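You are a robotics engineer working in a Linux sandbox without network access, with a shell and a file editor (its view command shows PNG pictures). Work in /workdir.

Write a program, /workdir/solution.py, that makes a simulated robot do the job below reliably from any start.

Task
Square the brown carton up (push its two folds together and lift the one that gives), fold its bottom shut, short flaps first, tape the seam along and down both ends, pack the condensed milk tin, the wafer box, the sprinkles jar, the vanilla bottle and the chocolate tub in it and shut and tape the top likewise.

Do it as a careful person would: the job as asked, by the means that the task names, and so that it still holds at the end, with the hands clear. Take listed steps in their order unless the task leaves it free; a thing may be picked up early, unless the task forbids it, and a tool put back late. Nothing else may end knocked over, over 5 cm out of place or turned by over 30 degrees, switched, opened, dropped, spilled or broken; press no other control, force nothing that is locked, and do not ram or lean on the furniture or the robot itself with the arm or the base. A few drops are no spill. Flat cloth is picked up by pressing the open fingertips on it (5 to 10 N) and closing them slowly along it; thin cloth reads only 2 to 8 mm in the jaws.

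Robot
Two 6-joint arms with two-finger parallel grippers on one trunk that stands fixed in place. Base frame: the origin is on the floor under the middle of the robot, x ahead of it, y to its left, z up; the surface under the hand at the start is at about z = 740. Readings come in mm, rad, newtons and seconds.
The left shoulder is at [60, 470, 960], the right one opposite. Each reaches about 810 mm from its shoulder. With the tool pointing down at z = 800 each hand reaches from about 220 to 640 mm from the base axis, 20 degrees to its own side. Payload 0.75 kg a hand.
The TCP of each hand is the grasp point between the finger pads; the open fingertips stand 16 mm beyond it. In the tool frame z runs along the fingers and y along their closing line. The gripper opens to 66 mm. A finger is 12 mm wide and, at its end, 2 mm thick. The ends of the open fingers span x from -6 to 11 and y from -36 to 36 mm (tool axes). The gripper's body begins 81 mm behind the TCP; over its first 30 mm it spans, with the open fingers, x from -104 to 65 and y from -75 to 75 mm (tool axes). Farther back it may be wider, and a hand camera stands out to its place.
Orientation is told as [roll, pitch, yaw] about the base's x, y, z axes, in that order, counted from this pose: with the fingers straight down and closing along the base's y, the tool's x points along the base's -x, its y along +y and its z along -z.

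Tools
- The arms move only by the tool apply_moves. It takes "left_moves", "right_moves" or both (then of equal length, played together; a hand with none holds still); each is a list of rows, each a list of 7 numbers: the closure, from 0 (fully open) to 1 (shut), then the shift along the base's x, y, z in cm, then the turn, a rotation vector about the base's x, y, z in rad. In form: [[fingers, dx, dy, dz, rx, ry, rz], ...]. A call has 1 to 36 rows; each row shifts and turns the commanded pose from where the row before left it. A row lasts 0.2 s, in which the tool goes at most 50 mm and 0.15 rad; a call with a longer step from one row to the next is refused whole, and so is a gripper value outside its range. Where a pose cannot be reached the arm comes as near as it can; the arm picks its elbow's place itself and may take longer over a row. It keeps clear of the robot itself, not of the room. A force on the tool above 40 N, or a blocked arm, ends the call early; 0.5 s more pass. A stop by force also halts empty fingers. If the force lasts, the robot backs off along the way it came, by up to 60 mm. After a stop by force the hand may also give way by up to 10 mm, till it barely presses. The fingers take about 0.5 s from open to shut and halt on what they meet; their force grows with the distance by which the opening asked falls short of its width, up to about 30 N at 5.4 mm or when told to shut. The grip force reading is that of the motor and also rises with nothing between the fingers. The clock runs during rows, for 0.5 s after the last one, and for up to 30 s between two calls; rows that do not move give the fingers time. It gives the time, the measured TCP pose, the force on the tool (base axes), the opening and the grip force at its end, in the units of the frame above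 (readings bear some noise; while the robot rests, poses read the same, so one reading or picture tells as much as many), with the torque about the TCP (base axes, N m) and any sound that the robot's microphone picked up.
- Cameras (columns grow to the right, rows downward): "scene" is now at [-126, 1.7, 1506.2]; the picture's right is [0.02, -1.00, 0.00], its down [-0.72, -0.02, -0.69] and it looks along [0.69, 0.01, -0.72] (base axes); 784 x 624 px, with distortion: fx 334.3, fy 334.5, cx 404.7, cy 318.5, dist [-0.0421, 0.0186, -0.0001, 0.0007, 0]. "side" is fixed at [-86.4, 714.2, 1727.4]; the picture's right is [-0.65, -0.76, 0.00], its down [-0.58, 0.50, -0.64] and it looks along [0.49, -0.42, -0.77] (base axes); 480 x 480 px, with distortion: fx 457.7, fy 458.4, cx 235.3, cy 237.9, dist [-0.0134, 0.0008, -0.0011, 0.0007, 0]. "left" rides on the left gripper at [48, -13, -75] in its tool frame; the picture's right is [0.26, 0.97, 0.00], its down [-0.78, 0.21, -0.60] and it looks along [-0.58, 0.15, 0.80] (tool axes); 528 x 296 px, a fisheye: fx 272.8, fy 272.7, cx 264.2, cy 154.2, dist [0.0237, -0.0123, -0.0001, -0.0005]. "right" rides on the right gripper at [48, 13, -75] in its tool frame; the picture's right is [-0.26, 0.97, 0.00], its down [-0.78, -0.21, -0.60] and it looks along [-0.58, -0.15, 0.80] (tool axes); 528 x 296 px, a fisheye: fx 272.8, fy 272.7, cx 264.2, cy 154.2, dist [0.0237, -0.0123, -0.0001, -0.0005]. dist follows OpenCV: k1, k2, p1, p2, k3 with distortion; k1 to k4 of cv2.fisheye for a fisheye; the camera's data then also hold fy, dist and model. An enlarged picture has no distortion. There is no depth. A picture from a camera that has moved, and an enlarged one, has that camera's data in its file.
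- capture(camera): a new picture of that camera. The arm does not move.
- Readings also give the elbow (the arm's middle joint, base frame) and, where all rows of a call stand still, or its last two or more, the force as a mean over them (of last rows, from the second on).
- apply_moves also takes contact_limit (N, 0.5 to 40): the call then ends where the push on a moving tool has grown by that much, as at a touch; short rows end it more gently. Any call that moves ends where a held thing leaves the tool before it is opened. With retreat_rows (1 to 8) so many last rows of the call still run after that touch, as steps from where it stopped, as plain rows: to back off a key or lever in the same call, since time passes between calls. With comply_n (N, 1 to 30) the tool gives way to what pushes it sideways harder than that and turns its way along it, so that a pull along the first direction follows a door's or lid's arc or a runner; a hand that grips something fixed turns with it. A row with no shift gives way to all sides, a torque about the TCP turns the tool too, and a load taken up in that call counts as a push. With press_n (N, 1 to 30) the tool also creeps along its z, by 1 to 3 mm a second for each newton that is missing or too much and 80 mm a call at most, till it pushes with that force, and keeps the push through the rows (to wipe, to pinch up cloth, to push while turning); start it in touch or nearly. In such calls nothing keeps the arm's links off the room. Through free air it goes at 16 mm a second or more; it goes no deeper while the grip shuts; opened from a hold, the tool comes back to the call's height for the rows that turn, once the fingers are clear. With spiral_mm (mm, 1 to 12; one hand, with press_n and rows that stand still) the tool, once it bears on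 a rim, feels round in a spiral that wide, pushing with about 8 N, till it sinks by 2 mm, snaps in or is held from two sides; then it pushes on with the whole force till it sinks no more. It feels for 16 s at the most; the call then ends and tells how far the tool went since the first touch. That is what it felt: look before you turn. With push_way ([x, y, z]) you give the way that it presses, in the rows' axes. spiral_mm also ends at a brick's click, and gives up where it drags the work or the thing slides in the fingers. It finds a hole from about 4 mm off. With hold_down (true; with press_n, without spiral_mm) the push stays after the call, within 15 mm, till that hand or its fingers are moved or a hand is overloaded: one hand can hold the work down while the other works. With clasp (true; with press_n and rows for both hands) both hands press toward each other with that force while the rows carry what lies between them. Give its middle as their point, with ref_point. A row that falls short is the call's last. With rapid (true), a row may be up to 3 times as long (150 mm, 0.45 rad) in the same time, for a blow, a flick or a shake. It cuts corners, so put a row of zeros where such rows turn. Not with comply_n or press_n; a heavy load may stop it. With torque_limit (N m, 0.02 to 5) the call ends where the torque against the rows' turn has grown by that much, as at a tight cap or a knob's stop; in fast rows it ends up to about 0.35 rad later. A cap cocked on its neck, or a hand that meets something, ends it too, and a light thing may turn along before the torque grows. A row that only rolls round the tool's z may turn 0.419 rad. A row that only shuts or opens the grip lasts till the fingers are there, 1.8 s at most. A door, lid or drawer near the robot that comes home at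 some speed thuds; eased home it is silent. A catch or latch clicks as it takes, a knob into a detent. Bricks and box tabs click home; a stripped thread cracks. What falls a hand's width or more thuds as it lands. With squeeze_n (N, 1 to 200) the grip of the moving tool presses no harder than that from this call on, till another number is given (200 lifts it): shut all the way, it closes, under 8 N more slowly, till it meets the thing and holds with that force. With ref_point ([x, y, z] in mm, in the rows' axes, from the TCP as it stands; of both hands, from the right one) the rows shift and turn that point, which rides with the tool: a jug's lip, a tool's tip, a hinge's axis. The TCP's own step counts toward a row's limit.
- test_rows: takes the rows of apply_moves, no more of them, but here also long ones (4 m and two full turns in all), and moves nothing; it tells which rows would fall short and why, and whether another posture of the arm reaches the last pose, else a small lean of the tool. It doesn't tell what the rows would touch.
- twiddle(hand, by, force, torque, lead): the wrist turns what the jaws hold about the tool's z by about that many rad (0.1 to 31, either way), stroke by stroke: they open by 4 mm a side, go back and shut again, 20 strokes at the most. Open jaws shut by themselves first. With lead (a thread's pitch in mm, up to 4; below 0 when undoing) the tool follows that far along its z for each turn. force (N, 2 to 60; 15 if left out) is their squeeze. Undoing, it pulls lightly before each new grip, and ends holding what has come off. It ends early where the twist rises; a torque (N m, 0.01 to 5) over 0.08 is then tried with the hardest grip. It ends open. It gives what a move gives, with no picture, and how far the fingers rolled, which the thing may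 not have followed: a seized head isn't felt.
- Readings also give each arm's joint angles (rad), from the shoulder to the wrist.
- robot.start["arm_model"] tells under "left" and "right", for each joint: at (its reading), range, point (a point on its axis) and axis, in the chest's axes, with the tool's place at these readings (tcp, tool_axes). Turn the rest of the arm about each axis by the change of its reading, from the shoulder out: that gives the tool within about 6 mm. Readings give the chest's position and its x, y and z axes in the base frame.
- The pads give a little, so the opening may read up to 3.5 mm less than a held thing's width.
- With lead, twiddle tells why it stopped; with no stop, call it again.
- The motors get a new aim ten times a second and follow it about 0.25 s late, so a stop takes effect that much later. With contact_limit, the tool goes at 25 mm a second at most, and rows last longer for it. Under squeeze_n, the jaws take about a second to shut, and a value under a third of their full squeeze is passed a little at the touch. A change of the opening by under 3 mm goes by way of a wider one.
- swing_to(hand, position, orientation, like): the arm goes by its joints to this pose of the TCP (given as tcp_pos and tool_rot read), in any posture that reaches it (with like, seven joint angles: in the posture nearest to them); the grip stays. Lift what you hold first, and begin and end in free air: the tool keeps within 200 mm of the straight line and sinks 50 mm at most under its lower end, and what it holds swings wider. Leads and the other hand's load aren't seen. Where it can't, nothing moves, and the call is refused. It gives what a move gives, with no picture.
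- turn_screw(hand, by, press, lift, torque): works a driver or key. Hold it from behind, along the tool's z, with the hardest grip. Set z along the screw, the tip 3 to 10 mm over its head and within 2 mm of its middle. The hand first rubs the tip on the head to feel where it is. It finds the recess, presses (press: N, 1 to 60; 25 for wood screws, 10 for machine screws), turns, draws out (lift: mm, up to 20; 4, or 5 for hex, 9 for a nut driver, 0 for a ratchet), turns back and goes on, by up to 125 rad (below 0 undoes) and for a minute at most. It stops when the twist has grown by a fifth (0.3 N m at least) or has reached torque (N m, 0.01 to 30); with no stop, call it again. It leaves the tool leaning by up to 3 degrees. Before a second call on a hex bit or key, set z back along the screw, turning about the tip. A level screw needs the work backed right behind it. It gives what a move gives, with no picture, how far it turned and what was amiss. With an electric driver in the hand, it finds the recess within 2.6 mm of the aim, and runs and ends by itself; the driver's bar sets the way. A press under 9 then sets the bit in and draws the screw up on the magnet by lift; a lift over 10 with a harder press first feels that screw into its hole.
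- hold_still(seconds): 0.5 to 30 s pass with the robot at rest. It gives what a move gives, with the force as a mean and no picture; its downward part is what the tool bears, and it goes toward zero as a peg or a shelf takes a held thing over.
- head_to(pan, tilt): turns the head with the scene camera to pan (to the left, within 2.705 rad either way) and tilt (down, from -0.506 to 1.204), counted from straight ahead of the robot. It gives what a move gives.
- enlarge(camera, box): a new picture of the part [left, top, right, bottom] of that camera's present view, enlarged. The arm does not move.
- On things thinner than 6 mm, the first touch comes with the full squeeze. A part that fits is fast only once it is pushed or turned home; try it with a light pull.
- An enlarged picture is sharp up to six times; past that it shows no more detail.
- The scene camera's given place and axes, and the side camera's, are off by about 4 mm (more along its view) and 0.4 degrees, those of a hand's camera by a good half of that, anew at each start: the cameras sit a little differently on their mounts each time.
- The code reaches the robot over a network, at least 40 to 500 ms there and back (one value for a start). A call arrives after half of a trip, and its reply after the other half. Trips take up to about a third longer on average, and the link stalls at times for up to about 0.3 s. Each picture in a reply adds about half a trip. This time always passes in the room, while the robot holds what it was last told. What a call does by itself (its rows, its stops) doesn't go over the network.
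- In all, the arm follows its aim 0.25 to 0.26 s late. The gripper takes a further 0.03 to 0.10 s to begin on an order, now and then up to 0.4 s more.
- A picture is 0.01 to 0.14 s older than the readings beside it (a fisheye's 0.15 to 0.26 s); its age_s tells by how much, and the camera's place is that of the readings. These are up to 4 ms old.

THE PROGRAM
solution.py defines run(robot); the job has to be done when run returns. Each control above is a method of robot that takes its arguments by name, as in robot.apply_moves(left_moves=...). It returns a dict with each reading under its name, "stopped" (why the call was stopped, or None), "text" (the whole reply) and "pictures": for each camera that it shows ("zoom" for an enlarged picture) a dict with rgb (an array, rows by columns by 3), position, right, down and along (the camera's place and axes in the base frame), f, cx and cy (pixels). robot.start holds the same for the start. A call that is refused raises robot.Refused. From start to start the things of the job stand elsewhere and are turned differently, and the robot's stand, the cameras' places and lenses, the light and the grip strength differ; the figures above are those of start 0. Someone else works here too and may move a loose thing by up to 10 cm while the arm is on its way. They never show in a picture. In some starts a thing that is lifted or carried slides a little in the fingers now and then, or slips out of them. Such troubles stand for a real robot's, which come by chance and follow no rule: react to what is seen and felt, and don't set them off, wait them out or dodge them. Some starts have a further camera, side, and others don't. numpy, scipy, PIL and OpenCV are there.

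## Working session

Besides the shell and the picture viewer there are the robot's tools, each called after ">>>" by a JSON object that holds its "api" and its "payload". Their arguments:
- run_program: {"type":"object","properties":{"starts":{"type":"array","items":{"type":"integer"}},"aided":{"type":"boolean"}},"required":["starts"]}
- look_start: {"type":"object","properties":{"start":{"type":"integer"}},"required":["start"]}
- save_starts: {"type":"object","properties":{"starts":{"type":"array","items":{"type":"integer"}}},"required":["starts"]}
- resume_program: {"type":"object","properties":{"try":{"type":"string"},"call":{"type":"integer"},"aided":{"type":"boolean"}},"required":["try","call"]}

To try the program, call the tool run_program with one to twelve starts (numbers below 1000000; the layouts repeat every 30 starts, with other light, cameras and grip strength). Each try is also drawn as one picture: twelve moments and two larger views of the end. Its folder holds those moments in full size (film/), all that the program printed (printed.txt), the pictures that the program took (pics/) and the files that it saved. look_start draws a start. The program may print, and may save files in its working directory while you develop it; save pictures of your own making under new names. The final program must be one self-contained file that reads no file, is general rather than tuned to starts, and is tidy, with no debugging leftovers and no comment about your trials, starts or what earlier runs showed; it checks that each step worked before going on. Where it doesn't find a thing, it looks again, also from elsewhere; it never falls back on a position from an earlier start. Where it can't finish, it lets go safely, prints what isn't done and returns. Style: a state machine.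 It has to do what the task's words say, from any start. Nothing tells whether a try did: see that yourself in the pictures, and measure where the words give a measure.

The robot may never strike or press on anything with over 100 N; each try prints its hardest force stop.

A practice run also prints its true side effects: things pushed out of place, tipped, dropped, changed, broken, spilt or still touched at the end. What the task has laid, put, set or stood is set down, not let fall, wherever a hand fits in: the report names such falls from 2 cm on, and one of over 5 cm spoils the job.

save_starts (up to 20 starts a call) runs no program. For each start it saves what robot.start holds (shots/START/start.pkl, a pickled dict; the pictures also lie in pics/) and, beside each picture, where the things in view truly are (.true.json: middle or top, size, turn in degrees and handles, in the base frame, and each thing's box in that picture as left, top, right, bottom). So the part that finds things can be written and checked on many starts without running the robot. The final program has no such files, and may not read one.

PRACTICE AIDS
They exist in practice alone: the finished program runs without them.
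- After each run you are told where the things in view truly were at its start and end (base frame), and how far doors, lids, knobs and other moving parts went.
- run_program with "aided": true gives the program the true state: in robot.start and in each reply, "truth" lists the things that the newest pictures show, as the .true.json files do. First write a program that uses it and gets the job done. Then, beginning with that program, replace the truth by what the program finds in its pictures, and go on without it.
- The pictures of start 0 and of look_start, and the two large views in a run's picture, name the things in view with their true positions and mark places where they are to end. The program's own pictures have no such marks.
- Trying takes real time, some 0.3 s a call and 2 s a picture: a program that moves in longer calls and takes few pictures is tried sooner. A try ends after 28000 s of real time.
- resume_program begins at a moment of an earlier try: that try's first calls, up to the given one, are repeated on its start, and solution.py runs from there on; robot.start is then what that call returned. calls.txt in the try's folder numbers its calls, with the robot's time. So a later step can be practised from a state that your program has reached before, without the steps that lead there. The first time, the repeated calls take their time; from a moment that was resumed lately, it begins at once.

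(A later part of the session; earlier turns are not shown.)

```bash
cd /workdir; cat src/p5.py | sed -n 1,260p
```

```text
# ---------------------------------------------------------------- the job

FURNITURE = [Solid([550, 0, TABLE - 40], [340, 1000, 40])]
UNSEEN = [Solid([600, 0, 800], [400, 1000, 80]), Solid([800, 0, 900], [180, 1000, 150])]
REST = {'left': np.array([280.0, 430.0, 1080.0]), 'right': np.array([280.0, -520.0, 1080.0])}
FLOOR = TABLE + 2 * BOARD
PAIRS = [BACK, FRONT], [NEAR, FAR]
SQUARE, SHUT = range(84, 97, 3), dict.fromkeys(range(4), (85, 95))


class Job:
    """The state machine. Each state is a method that does one step, checks it and returns the next state."""

    def __init__(self, robot):
        self.arms = Arms(robot)
        self.eyes = Eyes(robot, self.arms)
        self.carton = self.gun = self.flat_place = self.place = None
        self.goods, self.packed = {}, {}
        self.upright = False
        self.fold_height, self.aside = 10.0, 0.0

    # ---- helpers

    def station(self, upright, corner=90.0, flaps=(0, 0, 0, 0)):
        """The carton where both hands can work on it."""
        return Carton.standing(*self.place, -46, upright, corner, flaps)

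    def around(self, *but):
        """All that an arm may run into, but for some things."""
        if not self.carton:
            return UNSEEN
        things = [thing for thing in (self.carton, self.gun, self.eyes.room) if thing not in but]
        goods = [good.solid() for name, good in {**self.goods, **self.packed}.items() if name not in but]
        return FURNITURE + goods + [solid for thing in things for solid in thing.solids()]

    def begin(self, side, stroke, grip=None, but=()):
        """Take a hand to the first pose of a stroke, in the posture that suits all of it."""
        path = ease(side, stroke)[1]
        if path is None:
            raise Trouble(f'the {side} arm cannot follow its stroke')
        self.arms.travel(side, path[0], self.around(*but), grip)

    def rest(self, *sides):
        for side in sides or SIDES:
            if norm(self.arms.pose(side)[0] - REST[side]) > 30:
                self.begin(side, [(REST[side], TOOL_DOWN)])

    def begin_both(self, strokes, grip):
        """Take both hands to their strokes; the one whose place is free goes first."""
        paths = {side: ease(side, strokes[side])[1] for side in SIDES}
        if any(path is None for path in paths.values()):
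            raise Trouble('an arm cannot follow its stroke')
        room = {side: body(side, paths[side][0]).clearance([self.arms.body(OTHER[side])]) for side in SIDES}
        first = max(SIDES, key=room.get)
        if room[first] < 20:
            self.rest(OTHER[first])
        for side in (first, OTHER[first]):
            self.arms.travel(side, paths[side][0], self.around(), grip)

    def look(self, expected=None, flaps=None, corners=None, reach=12):
        """Find the carton again. Flaps gives the least and the greatest angle of those flaps that have been moved."""
        expected, flaps = expected or self.carton, flaps or {}
        play = [np.ptp(flaps[k]) / 2 if k in flaps else 7.5 * (expected.c[2] > 0.5) for k in range(4)]
        expected = expected.folded({k: np.mean(span) for k, span in flaps.items()})
        self.carton = self.eyes.carton(expected, reach, corners or [expected.corner], play, [good.solid() for good in self.goods.values()])
        return self.carton

    # ---- finding things and making room

    def survey(self):
        """Look at the table with the head and from many sides with both hands."""
        for side in SIDES:
            self.arms.swing(side, self.arms.joints(side))
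        self.rest()
        self.eyes.aim()
        shots = []
        for side in SIDES:
            for q in OUTLOOKS:
                self.arms.travel(side, q, self.around(), 0)
                shots.append(self.eyes.shot(side))
            self.rest(side)
        self.carton, self.gun, self.goods = self.eyes.survey(shots)
        roll = self.gun.at(Gun.ROLL)[1]
        self.flat_place = Carton.lying(438, max(roll + 255, -240), -92)
        self.place = 405, max(roll + 225, -170)
        return self.make_room

    def swept(self):
        """The space near the table that the carton and the left hand will pass through before the goods are packed."""
        way, sliding = sliding_strokes(self.carton, self.flat_place, self.gun.solids())
        box = self.station(True)
        solids = [Solid(flat.centre, [177, 90, 132], flat.axes) for flat in way] + [
            Solid(box.centre, [LONG / 2 + a, SHORT / 2 + b, 90], box.axes) for a, b in ((68, 0), (0, 68))]
        for strokes in (sliding, joined(squaring_strokes(self.flat_place, 10), 'down', 'push', 'lift', 'open', 'ease', 'off'),
                        joined(flipping_strokes(self.station(False), box)), *(spreading_strokes(box, flaps) for flaps in PAIRS)):
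            path = ease('left', strokes['left'])[1]
            if path is not None:
                hand = body('left', path)
                low = hand.centres[..., 2] - hand.radii < TABLE + 100
                solids += [Balls(hand.centres[low], np.broadcast_to(hand.radii, low.shape)[low])] * bool(low.any())
        return solids

    def free_places(self, good, swept):
        """Places on the bare table that leave room around a good, those near the right shoulder first."""
        kind, spots = good.kind, grid(range(220, 660, 8), range(-150, 340, 8), [TABLE + good.kind.height])
        things = self.carton.solids() + [other.solid() for other in self.goods.values() if other is not good]
        ways = unit((spots - SHOULDER['right']) * LEVEL) * (kind.half[0] - 15) * (not kind.radius)
        rooms = [[self.eyes.room.bare_around(ends) + 12] + [solid.distance(ends - z * Z) + 4 * (solid in swept) for solid in things + swept for z in (0, 50)]
                 for ends in (spots - ways, spots + ways)]
        room = np.min(rooms, (0, 1)) - (kind.radius or kind.half[1] + 4)
        cost = np.minimum(norm((spots - SHOULDER['right']) * LEVEL), 640) + 0.2 * norm(spots - good.centre) - 3 * np.minimum(room, 35)
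        return [Good.standing(good.name, *spot[:2], 0 if kind.radius else bearing(spot - SHOULDER['right']))
                for spot in peaks(spots, (2000 - cost) * (room > 15), 16, 30)]

    def make_room(self):
        """Move one of the goods that stand in the way of the work on the carton."""
        self.rest()
        self.look(reach=16)
        self.goods, swept = self.eyes.goods(self.goods, []), self.swept()
        hindering = sorted((good for good in self.goods.values() if gap(good, swept) < 7), key=lambda good: gap(good, swept))
        if not hindering:
            return self.slide
        for good in hindering:
            if self.shift_good(good, self.free_places(good, swept)):
                return self.make_room
        raise Trouble(f'the {hindering[0].name} cannot be moved out of the way')

    def slide(self):
        """Drag the flat carton to where both folds are in reach."""
        arms, flat, target = self.arms, self.carton, self.flat_place
        if (np.abs(flat.centre - target.centre) < [12, 9, 99]).all() and abs(flat.yaw - target.yaw) < 4:
            return self.square
        strokes = sliding_strokes(flat, target, self.gun.solids())[1]
        self.begin_both(strokes, 1)
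        arms.move(**{side: strokes[side][1] for side in SIDES})
        arms.move(**{side: strokes[side][2] for side in SIDES}, speed=40)
        for side in SIDES:
            arms[side].press(12)
        arms.move(**{side: strokes[side][2:-1] for side in SIDES}, speed=50)
        for side in SIDES:
            arms[side].press(0)
        arms.move(**{side: strokes[side][-1] for side in SIDES})
        self.look(target, reach=32)
        return self.slide

    # ---- setting the carton up

    def square(self):
        """Push the two folds together and lift the one that gives."""
        arms, flat = self.arms, self.carton

        def tip(side):
            p, R = arms.pose(side)
            return p + R @ TIP_EDGE

        phases = squaring_strokes(flat, self.fold_height)
        self.begin_both(joined(phases, 'down', 'push', 'lift', 'open'), 1)
        arms.move(**phases['down'], speed=60)
        print('   z', tip('left')[2] - TABLE, tip('right')[2] - TABLE)  #D
        phases = squaring_strokes(flat, 2 * self.fold_height + TABLE - tip('right')[2])
        arms.move(**phases['push'], speed=20)
        print('   D', norm(tip('right') - tip('left')))  #D
        if norm(tip('right') - tip('left')) < 333:
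            self.fold_height -= 2.2
            arms.shift(left=70 * Z - 20 * flat.a, right=60 * Z + 10 * flat.a)
            self.look()
            return self.slide
        arms.move(**phases['lift'], speed=60)
        print('   D', norm(tip('right') - tip('left')))  #D
        if norm(tip('right') - tip('left')) > 337:
            self.fold_height += 1.8
            arms.move(**phases['lower'], speed=80)
            self.look()
            return self.slide
        for name, speed in (('open', 70), ('ease', 100), ('off', 150)):
            arms.move(**phases[name], speed=speed)
        if self.look(Carton.lying(*(flat.centre + 8 * flat.a)[:2], flat.yaw, 38), corners=range(2, 71, 4), reach=28).corner < 25:
            raise Trouble('the carton did not open')
        return self.stand

    def stand(self):
        """Take the opened carton by its upper bottom flap and stand it bottom up."""
        arms, tube = self.arms, self.carton
        target = self.station(False)
        pinch, carry, down = standing_strokes(tube, target)
        self.begin('left', [placed(target.at(-270, 60, 120), leaning(target.a, 55))], 0)
        self.begin('right', pinch + carry, 0)
        arms.move(right=pinch[1:], speed=80)
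        arms.move(right=(pinch[-1][0] + 10 * Z, None, 1), rest=2)
        arms.move(right=carry, rest=2)
        arms.move(right=down, speed=40)
        self.look(target, corners=range(20, 73, 4), reach=16)
        return self.fold_first_flap

    def fold_first_flap(self):
        """While the right hand holds the carton, fold its near short flap, which squares it and keeps it so."""
        held = self.carton
        shapes = [held.sheared(corner) for corner in np.linspace(held.corner, 90, 7)]
        self.carton = box = shapes[-1]
        keys = [(shapes[0], 0, 100, 35), (shapes[0], 0, 55, 25)] + [(shape, 0, 55, 4) for shape in shapes]
        keys += [(box, angle, 56 - angle / 10, 5) for angle in (10, 20, 30, 45, 60, 75, 90, 108)]
        stroke = [finger(shape.flap(NEAR, *key, -23), leaning(box.a, 55), -box.b) for shape, *key in keys]
        self.arms.move(left=stroke[:2])
        self.arms.move(left=stroke[2:], speed=50)
        self.arms.move(left=[finger(box.flap(NEAR, *key, -33), leaning(box.a, 55), -box.b) for key in ((80, 48, 15), (30, 55, 35), (0, -14, 20), (0, -14, 3))])
        if self.look(flaps={NEAR: (20, 90)}, corners=range(60, 94, 3)).corner < 78:
            raise Trouble('the carton is not square')
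        self.arms.move(right=(None, None, 0.5), rest=2)
        self.arms.move(right=(self.arms.goal('right')[0] + 70 * Z + 10 * box.a - 10 * box.b, turn(box.a, 14) @ leaning(-box.a, 10)))
        return self.fold_second_flap

    def fold_second_flap(self):
        """Fold the far short flap while the left hand backs the carton."""
        box = self.carton
        keys = [(0, 110, 27), (0, 56, 17)] + [(angle, 56 - angle / 12, 2) for angle in range(0, 106, 15)] + [(50, 56, 20)]
        stroke = [finger(box.flap(FAR, *key, -10), leaning(box.b, 8), box.a) for key in keys]
        self.arms.move(right=stroke[:2])
        self.arms.move(right=stroke[2:], speed=60)
        self.arms.move(left=[placed(box.at(-150, 0, height), leaning(box.a, 55)) for height in (0, 100)])
        self.look(flaps={NEAR: (20, 90), FAR: (20, 90)}, corners=SQUARE)
        return self.fold_short_flaps

    def fold_short_flaps(self):
        """Push both short flaps down at once, and end with a finger of the right hand on each."""
        arms, box = self.arms, self.carton
        near, far = np.linspace(np.minimum(box.flaps[:2], 65) - 5, [92, 76], 7).T
        left = [(near[0], 100, 40), (near[0], 50, 25)] + [(angle, 55 - angle / 6, 5) for angle in near]
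        left = [tip_on_flap(box, NEAR, leaning(box.a, 60), *key) for key in left]
        R = leaning(box.b, 8)
        right = [(far[0], 100, 32), (far[0], 58, 17)] + [(angle, np.interp(angle, [50, 76], [56, 63]), 2) for angle in far]
        right = [finger(box.flap(FAR, *key, -20), R, box.a) for key in right]
        self.begin_both({'left': left, 'right': right}, 0)
        arms.move(left=left[1], right=right[1])
        arms.move(left=left[2:], right=right[2:], speed=45)
        box = self.look(flaps={NEAR: (60, 110), FAR: (55, 105)})
        arms.move(right=[placed(box.at(0, -20, height), R) for height in (7, -18)], speed=45)
        arms.move(left=[placed(box.at(-70, 0, 25), left[0][1]), placed(box.at(-135, 0, 100), left[0][1])])
        self.look(flaps={NEAR: (70, 115), FAR: (70, 115)}, corners=SQUARE)
        return self.fold_long_flaps

    def fold_long_flaps(self):
        """Fold the back flap over the short ones, hold it there and fold the front flap."""
        arms, box = self.arms, self.carton
        z = lean(turn(Z, -25) @ box.a, 52)
        R = tool_axes(z, np.cross(box.b - 0.27 * Z, z))
        keys = [(0, 110, 45), (0, 56, 35), (0, 56, 15)] + [(angle, 56, 5) for angle in range(0, 91, 15)] + [(90, 60, 5)]
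        back = [finger(box.flap(BACK, *key, -60), R, -box.b) for key in keys + [(90, 60, 20), (60, 56, 35), (30, 56, 85)]]
        arms.move(left=back[:3])
        arms.move(left=back[3:-4], speed=40)
        arms['left'].press(12)
        arms.move(left=back[-4], rest=2)
        arms.shift(right=110 * Z - 20 * box.b + 30 * box.a)
        box = self.look(flaps={NEAR: (80, 95), FAR: (80, 95), BACK: (80, 95)})
        R = leaning(turn(Z, 20) @ box.b, 33)
        keys = [(0, 110, 52), (0, 55, 30)] + [(angle, 55, 5) for angle in (0, 15, 30, 45, 60, 75, 90, 98)] + [(60, 55, 32), (40, 55, 82)]
        front = [tip_on_flap(box, FRONT, R, *key, -45) for key in keys]
        arms.move(right=front[:2])
        arms.move(right=front[2:-2], speed=50)
```

```bash
cd /workdir; cat src/p5.py | sed -n 261,520p; cat dev/wrap.py; cat dev/mk
```

```text
        arms['left'].press(0)
        arms.move(left=back[-3:], right=front[-3:], speed=100)
        self.look(flaps={NEAR: (45, 90), FAR: (45, 90), BACK: (20, 80), FRONT: (20, 80)})
        return self.take_gun

    # ---- taping

    def gun_stroke(self):
        """The way down onto the gun's handle, and the posture above it."""
        p = self.gun.at(Gun.HANDLE)
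        strokes = [[(p + height * Z, self.gun.axes @ turn(X, cant) @ Gun.hold(43)) for height in (70, 6, 0)] for cant in (7, -7, 10, -10)]
        choices = [(stroke, trace('right', stroke, q)) for stroke in strokes for q in postures('right', *stroke[0]) if q[4] < 0 and q[5] < 0]
        choices = [(stroke, path) for stroke, path in choices if path is not None]
        if not choices:
            raise Trouble('the tape gun is out of reach')
        stroke, path = max(choices, key=lambda choice: min(margin(choice[1]).min(), 0.08))
        return stroke, path[0]

    def bear_gun(self, weight):
        R = Gun.hold(52)
        self.arms['right'].loads = [((Gun.WEIGHT_AT - Gun.HANDLE) @ R, -weight * Z)] if weight else []
        self.arms['right'].held = [np.column_stack([(Gun.BALLS[:, :3] - Gun.HANDLE) @ R, Gun.BALLS[:, 3]])] if weight else []

    def take_gun(self):
        arms = self.arms
        self.gun = self.eyes.gun(self.gun)
        stroke, q = self.gun_stroke()
        arms.travel('right', q, self.around(), 0.2)
        arms.move(right=stroke[-1], speed=50)
        arms.move(right=(None, None, 1), rest=3)
        if not 17 < arms.opening('right') < 27:
            raise Trouble('the hand missed the tape gun')
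        self.bear_gun(3.7)
        arms.move(right=stroke[0], speed=40)
        return self.tape

    def roll(self, *keys, **options):
        """Move the gun's roller through keys (a, c, slant); tells how often the tape was heard to come off its roll."""
        self.arms.heard = ''
        self.arms.move(right=[taping_pose(self.carton, *key, self.aside) for key in keys], **options)
        print('   rips', self.arms.heard.count('rip'), 'snap' * ('snap' in self.arms.heard), end='')  #D
        return self.arms.heard.count('rip')

    def tape(self):
        """Hold both long flaps down, and roll the tape up the far end."""
        arms, box = self.arms, self.carton
        R = leaning(box.a, 45)
        self.begin('left', [placed(box.at(-60, 0, height), R) for height in (80, 5)], 0)
        arms['left'].press(22)
        arms.move(left=placed(box.at(-60, 0, 5), R), speed=40)
        box = self.look(flaps=SHUT)
        self.begin('right', [taping_pose(box, *key) for key in ((150, 30, 0), (135, -48, -42), (0, 3, 0), (-100, -55, 58))], but=[self.gun])
        self.bear_gun(7)
        self.roll((135, -48, -42), (122, -48, -42), speed=80)
        self.roll((100, -48, -42), (100, -4, -42), (118, 0, -40), speed=30)
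        return self.tape_seam

    def tape_seam(self):
        """Roll the tape along the seam, the left hand stepping aside on the way, then down the near end, and cut it there."""
        arms, box = self.arms, self.carton
        self.roll((116, 22, -28), (93, 22, -15), speed=50)
        self.roll((93, 3, -15), (30, 3, -6), speed=35)
        arms['left'].press(0)
        arms.shift(left=10 * Z, speed=30)
        arms.shift(left=30 * Z - 30 * box.a)
        R = leaning(turn(Z, -50) @ box.a, 55)
        arms.move(left=[(*placed(box.at(-70, 80, 40), R), 1), placed(box.at(-10, 55, 30), R)])
        arms.move(left=placed(box.at(-10, 55, 5), R), speed=30)
        arms['left'].press(24)
        arms.move(left=(None, None))
        self.roll((-95, 3, 3), (-97, 22, 10), speed=40)
        self.roll((-124, 18, 45), (-124, -8, 58), speed=50, spin=25)
        self.roll((-97, -8, 58), (-97, -52, 58), speed=30)
        self.roll((-112, -56, 36), (-150, -56, 32), (-150, 60, 20), speed=80, spin=25)
        arms['left'].press(0)
        arms.move(left=[placed(box.at(-10, 55, 30), R), placed(box.at(-120, 200, 120), R)])
        self.bear_gun(3.7)
        return self.put_gun_back

    def put_gun_back(self):
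        arms = self.arms
        stroke, q = self.gun_stroke()
        arms.travel('right', q, self.around(self.gun))
        arms.move(right=stroke[1], speed=40)
        self.bear_gun(0)
        arms.move(right=stroke[2])
        arms.move(right=(None, None, 0.2), rest=2)
        arms.move(right=stroke[0])
        self.look(flaps=SHUT, reach=24)
        return self.finish if self.upright else self.flip

    # ---- packing

    def flip(self):
        """Clasp the carton between both hands and turn its open top up."""
        target = self.station(True)
        phases = flipping_strokes(self.carton, target)
        self.begin_both(joined(phases), 0)
        for name, speed, spin in (('down', 150, 35), ('clasp', 30, 35), ('lift', 60, 23), ('roll', 60, 35), ('lower', 50, 23),
                                  ('loose', 40, 35), ('off', 150, 35)):
            self.arms.move(**phases[name], speed=speed, spin=spin)
        self.look(target, dict.fromkeys(range(4), (-25, 25)), SQUARE, 24)
        self.upright = True
        return self.spread

    def spread(self):
        """Bend the top flaps outward, two opposite ones at a time, so that a hand fits into the carton."""
        for flaps in PAIRS:
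            if max(self.carton.flaps[flaps]) > -42:
                strokes = spreading_strokes(self.carton, flaps)
                self.begin_both(strokes, 1)
                self.arms.move(**strokes, speed=70)
                self.look(flaps=dict.fromkeys(flaps, (-110, 10)), reach=24)
                return self.spread
        return self.pack

    def takings(self, side, good, manner):
        """The grips with which a hand can take a good, those with the most room first."""
        solids, found = self.around(good.name), []
        for grip in grips(good, *manner):
            stroke = taking_stroke(good, grip)
            if postures(side, *stroke[1]) and hand_room(side, stroke[1], [good.solid()], grip.opening) > 1:
                found.append((min(ease(side, stroke, solids, grip.opening)[0], 20), grip))
        return [grip for room, grip in sorted(found, key=lambda choice: -choice[0]) if room > 6]

    def into_carton(self, good, grip):
        """The room left at best, and the place, when the right hand sets a gripped good into the carton."""
        box, choices = self.carton, []
        solids = box.solids()[:8] + [other.solid() for other in self.packed.values()]
        turns = range(0, 360, 15) if good.kind.radius else good.kind.slot[2] + np.array([0, 180])
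        for angle, da, db in itertools.product(turns, (0, -2, 2), (0, -3, 3)):
            a, b = good.kind.slot[0] + da, good.kind.slot[1] + db
            place = Good.standing(good.name, *box.at(a, b, 0)[:2], box.yaw + angle, FLOOR)
            room = min(hand_room('right', grip_pose(place, grip), solids, good.kind.width + 8), gap(place, solids), 10)
            choices.append((room - 0.4 * np.hypot(da, db), place))
        for room, place in sorted(choices, key=lambda choice: -choice[0]):
            if ease('right', setting_stroke(place, grip, 150))[0] > 10:
                return room, place
        return -np.inf, None

    def packing(self, good, most=15, need=1.5):
        """A grip with which the right hand can both take a good and set it into the carton, and the place there."""
        best = need, None
        for manner in manners(good, most):
            for grip in {grip.axes[2, 0] > 1e-6: grip for grip in self.takings('right', good, manner)[::-1]}.values():
                room, place = self.into_carton(good, grip)
                if room > 4.5:
                    return grip, place
                if room > best[0]:
                    best = room, (grip, place)
        return best[1]

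    def shift_good(self, good, places):
        """Move a good to one of some places on the table; tells whether a hand can do so."""
        solids = self.around(good.name)
        turns = sorted(range(-160, 181, 20), key=abs)
        for manner, side in itertools.product(manners(good, 90), SIDES):
            reach = UPPER + FORE + HAND * sin(manner[0]) - 8
            near = [place for place in places if norm((place.centre - SHOULDER[side]) * LEVEL) < reach][:6]
            for place, grip in itertools.product(near, self.takings(side, good, manner)[:4] if near else []):
                for yaw in good.yaw + np.array(turns) if good.kind.radius else (place.yaw, place.yaw + 180):
                    target = Good(good.name, place.centre, turn(Z, yaw))
                    if ease(side, setting_stroke(target, grip), solids, grip.opening)[0] > 8:
                        if self.take(side, good, grip):
                            self.set_down(side, target, grip, 20, grip.opening)
                            self.goods[good.name] = place
                        return True
        return False

    def take(self, side, good, grip):
        """Pick a good up, unless it turns out to stand elsewhere."""
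        arms, width = self.arms, good.kind.width
        self.begin(side, taking_stroke(good, grip), 1 - grip.opening / 66)
        seen = self.eyes.at_hand(side, good)
        if not seen:
            raise Trouble(f'the {good.name} is not where it was')
        print('   take', side, good.name, grip.tilt, (seen.centre - good.centre)[:2])  #D
        if norm(seen.centre - good.centre) > 8 or not good.kind.radius and abs(wrap(seen.yaw - good.yaw, 180)) > 8:
            self.goods[good.name] = seen
            return False
        stroke = taking_stroke(Good(good.name, seen.centre, good.axes), grip)
        arms.move(**{side: stroke[:2]}, speed=70)
        arms.move(**{side: (None, None, 1)}, rest=2)
        if abs(arms.opening(side) - width + 1.5) > 5:
            raise Trouble(f'the hand missed the {good.name}')
        arms[side].held = [held_balls(good, grip)]
        arms.move(**{side: stroke[2]}, speed=60)
        return True

    def set_down(self, side, place, grip, height, opening):
        arms = self.arms
        stroke = setting_stroke(place, grip, height)
        self.begin(side, stroke, but=[place.name])
        arms.move(**{side: stroke[1]}, speed=110)
        arms.move(**{side: stroke[2]}, speed=30)
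        arms.move(**{side: (None, None, 1 - opening / 66)}, rest=2)
        arms[side].held = []
        arms.move(**{side: (stroke[2][0] + max(height - 30, 50) * Z, None)}, speed=110)

    def pack(self):
        """Set the next good into the carton, or bring one into the right hand's reach."""
        self.rest()
        self.look()
        if not self.goods:
            return self.raise_flaps
        self.goods = self.eyes.goods(self.goods, self.carton.solids())
        for good in self.goods.values():
            plan = self.packing(good)
            if plan:
                grip, place = plan
                if self.take('right', good, grip):
                    self.set_down('right', place, grip, 150, good.kind.width + 8)
                    self.packed[good.name] = place
                    del self.goods[good.name]
                return self.pack
        for good in self.goods.values():
            places = (place for place in self.free_places(good, []) if self.packing(place, 10, 3))
            if self.shift_good(good, list(itertools.islice(places, 4))):
                return self.pack
        raise Trouble('no hand can get at the goods')

    def raise_flaps(self):
        """Bring the spread flaps upright again, two opposite ones at a time."""
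        for flaps in PAIRS:
            if min(self.carton.flaps[flaps]) < -20:
                strokes = raising_strokes(self.carton, flaps)
                self.begin_both(strokes, 1)
                self.arms.move(**strokes, speed=80)
                self.look(flaps=dict.fromkeys(flaps, (-70, 50)))
                return self.raise_flaps
        return self.fold_short_flaps

    def clear_hands(self):
        for side in SIDES:
            self.arms[side].held = []
            self.arms[side].press(0)
            self.arms.move(**{side: (None, None, 0)}, rest=2)
            self.rest(side)

    def finish(self):
        self.rest()


# ======== dev wrapper
import json,pickle,time,base64,traceback,io,os
from PIL import Image
np.set_printoptions(precision=1,suppress=True,linewidth=200)
TR={};NS=[0];RESUME=None;STOP=();SNAP=();START=None;VERB=();CUR=['']
def truth(r):
    T={t['name'].replace('brown carton ',''):t for t in r.get('truth') or []};TR.update(T);return T
def true_carton(T,e):
    up=e.far_flaps>45;W=['left','right','front','back'] if up else ['left','right','back','front'];end=['top','bottom'] if up else ['bottom','top']
    names=[w+' wall' if w!='front' else 'brown carton' for w in W]+[f'{w} {x} flap' for x in end for w in W]
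    fl=[T[n]['now'] if n in T else a for n,a in zip(names[4:8],e.flaps)]
    th=T['left wall']['now'] if 'left wall' in T else 180-T['back wall']['now'] if 'back wall' in T else T['right wall']['now'] if 'right wall' in T else None
    th=e.corner if th is None else 180-th if up else th
    mk=lambda x:Carton(e.centre+x[:3],rotation(x[3:]/100)@e.axes,th,fl,e.far_flaps)
    f=least_squares(lambda x:np.concatenate([s.centre-T[n]['centre'] for s,n in zip(mk(x).solids(),names) if n in T]+[x*.01]),np.zeros(6),loss='soft_l1')
    c=mk(f.x);c.tilt=np.degrees(norm(f.x[3:5]/100));return c
def true_good(T,n):
    t=T[n];g=Good(n,t['centre'],turn(Z,t.get('yaw',0)));g.tilt=t['tilt'];return g
def true_gun(T):
    g=T['green tape gun'];return Gun(*(np.array(g['centre'])-turn(Z,g['yaw'])@[-141.5,50.5,0])[:2],g['yaw'])
def cs(c): return f"C{c.centre.round().astype(int)} y{c.yaw:.1f} th{c.corner:.0f} f{c.flaps.round().astype(int)}"+(f" t{c.tilt:.0f}" if getattr(c,'tilt',0)>2 else '')
def snap(J,tag,at=None,size=230,cams=('scene',)):
    at=J.carton.at(0,0,0) if at is None else np.array(at,float)
    for cam in cams:
        if cam in SIDES: r=J.arms.robot.capture(camera=cam);im=r['pictures'][cam]
        else:
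            p=J.arms.robot.start.get('pictures',{}).get(cam) or CAM0.get(cam) or CAM0.setdefault(cam,J.arms.robot.capture(camera=cam)['pictures'][cam])
            d=at-p['position'];z=d@p['along'];u=np.array([d@p['right'],d@p['down']])/z*p['f']+[p['cx'],p['cy']];h=size*p['f']/z;H,W=p['rgb'].shape[:2]
            im=J.arms.robot.enlarge(camera=cam,box=[int(max(0,u[0]-h)),int(max(0,u[1]-h*.8)),int(min(W,u[0]+h)),int(min(H,u[1]+h*.8))])['pictures']['zoom']
        Image.fromarray(im['rgb']).save(f'a{NS[0]:02d}_{tag}.jpg',quality=90);NS[0]+=1
CAM0={}
class _P(pickle.Pickler):
    def persistent_id(s,o):
        if o is s.robot: return 'robot'
        if isinstance(o,type) and globals().get(o.__name__) is o and o.__module__==Job.__module__: return o.__name__
class _U(pickle.Unpickler):
    def persistent_load(s,n): return s.robot if n=='robot' else globals()[n]
def dump(o,robot,f):
    with open(f,'wb') as h: p=_P(h,2);p.robot=robot;p.dump(o)
def undump(b,robot):
    u=_U(io.BytesIO(b));u.robot=robot;return u.load()
GA=[np.zeros(3),0.];FIX=True;NL=[0]
Room.__getstate__=lambda s:dict(height=s.height.astype(np.float16),elbow_room=s.elbow_room.astype(np.float16))
def _rs(s,d):
    s.height,s.elbow_room=d['height'].astype(float),d['elbow_room'].astype(float);s.field=s.CELL*(ndimage.distance_transform_edt(s.CELL*np.arange(70)>=s.height[...,None]).astype(np.float32)-.5)
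Room.__setstate__=_rs
def mine(p): return turn(Z,GA[1])@p+GA[0]
def I(v): return '['+' '.join(str(int(round(x))) for x in v)+']'
_sv=Eyes.survey
def _survey(E,shots):
    r=_sv(E,shots)
    if all(n in TR for n in GOODS):
        P=[(true_good(TR,n).centre,g.centre) for n,g in r[2].items()]+[(true_gun(TR).at(Gun.ROLL),r[1].at(Gun.ROLL))]*3*('green tape gun' in TR)
        x=least_squares(lambda x:np.concatenate([(turn(Z,x[2])@a-b)[:2]+x[:2] for a,b in P]+[[x[2]]]),np.zeros(3),loss='cauchy').x;GA[:]=x*LEVEL,x[2]
        print('   survey miss',I([norm(mine(a)-b) for a,b in P[:6]]))
    return r
Eyes.survey=_survey
_fc=fit_carton
def fit_carton(S,e,reach,corners,play):
    r,c=_fc(S,e,reach,corners,play);T=truth(CUR[1].arms.last);t=None
    if 'brown carton' in T or 'back wall' in T:
        t0=true_carton(T,e);t=Carton(c.centre,c.axes,t0.corner,t0.flaps,e.far_flaps).moved([*mine(t0.centre)[:2],t0.yaw+GA[1]])
        if e.c[2]<.5: t.centre[2]=Carton.lying(0,0,0,t.corner).centre[2]
        d=np.r_[c.pose-t.pose,c.corner-t.corner];df=(c.flaps-t.flaps)*(np.array(play)>0);df[:2]*=t.flaps[2]<30;bad=norm(d[:2])>5 or abs(d[2])>2.5 or abs(d[3])>4 or abs(df).max()>9 or r<.15
        if bad or CUR[0] in VERB: print(f'   look{NL[0]}',f'{r:.2f}',I(d),I(df),'!'*bad)
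    dump(([(s.view,s.screens) for s in S],e,reach,list(corners),play,t,t and t0,CUR[0]),None if 0 else CUR[1].arms.robot,f'look{NL[0]:02d}.pkl');NL[0]+=1
    return (1,t) if t and bad and FIX else (r,c)
_ah=Eyes.at_hand
def _at(E,side,g):
    s=_ah(E,side,g);T=truth(E.arms.last)
    if g.name in TR and (not s or norm(s.centre-mine(TR[g.name]['centre']))>3): print('   at_hand',s and I(s.centre-mine(TR[g.name]['centre'])),I(g.centre-mine(TR[g.name]['centre'])))
    return s
Eyes.at_hand=_at
_play=Arms.play
def _lp(A,frames,*a,**k):
    try: _play(A,frames,*a,**k)
    finally:
        T=truth(A.last)
        if CUR[0] in VERB:
            J=CUR[1];s=cs(true_carton(T,J.carton)) if T else ''
            print('   ',*[f"{x[0]}:e{(A.pose(x)[0]-A.goal(x)[0]).round().astype(int)} o{A.opening(x):.0f}" for x in frames[0]],s,*[l[l.index('heard')+6:][:30] for l in A.last['text'].split('\n') if 'heard' in l])
Arms.play=_lp
def run(robot):
    if RESUME:
        import zlib
        J,name,se,GA[:]=undump(zlib.decompress(base64.b64decode(RESUME)),robot);SEAT.update(se);J.arms.last=robot.start;state=getattr(J,START or name)
    else: J=Job(robot);state=J.survey
    CUR[1:]=[J];truth(robot.start);n=0;seen={}
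    try:
        while state:
            name=CUR[0]=state.__name__;last=J.arms.last;t=last['clock'];seen[name]=seen.get(name,0)+1
            J.arms.last=None;dump((J,name,SEAT,GA),robot,f'm{n:02d}_{name}_{t:.1f}.pkl');J.arms.last=last
            if (name in STOP and n) or seen[name]>(16 if name=='pack' else 7 if name in('make_room','slide') else 4): break
            t0=time.process_time()
            try: state=state()
            except Trouble as e:
                if name not in('pack','make_room'): raise
                print('   TROUBLE',str(e)[:120]);J.clear_hands()
            T=truth(J.arms.last)
            print(n,name,f"t{J.arms.last['clock']:.0f} cpu{time.process_time()-t0:.0f}",cs(true_carton(T,J.carton)) if T and name not in('pack','make_room','take_gun') else '');n+=1
            if name in SNAP: snap(J,name)
    except Exception:
        print(CUR[0],traceback.format_exc()[-330:]);snap(J,'fail')
    print(' '*2500)
#!/usr/bin/env python3
# mk "python settings" [run markindex]
import sys,glob,base64,zlib,os
s=''.join(open(f).read() for f in sorted(glob.glob('/workdir/src/p*.py')))+open('/workdir/dev/wrap.py').read()
for a in sys.argv[1].split('@'): s+='\n'+(open('/workdir/dev/'+a).read() if a.endswith('.py') else a)+'\n'
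if len(sys.argv)>2:
    r=glob.glob(f'/workdir/runs/{int(sys.argv[2]):03d}_*')[0];f=glob.glob(f'{r}/m{int(sys.argv[3]):02d}_*.pkl')[0];t=float(f[:-4].split('_')[-1])
    s+=f'\nRESUME={base64.b64encode(zlib.compress(open(f,"rb").read()))!r}\n'
    L=[l.split() for l in open(r+'/calls.txt')]
    print(os.path.basename(r),os.path.basename(f),min(L,key=lambda l:abs(float(l[1])-t))[:3])
open('/workdir/solution.py','w').write(s)
```

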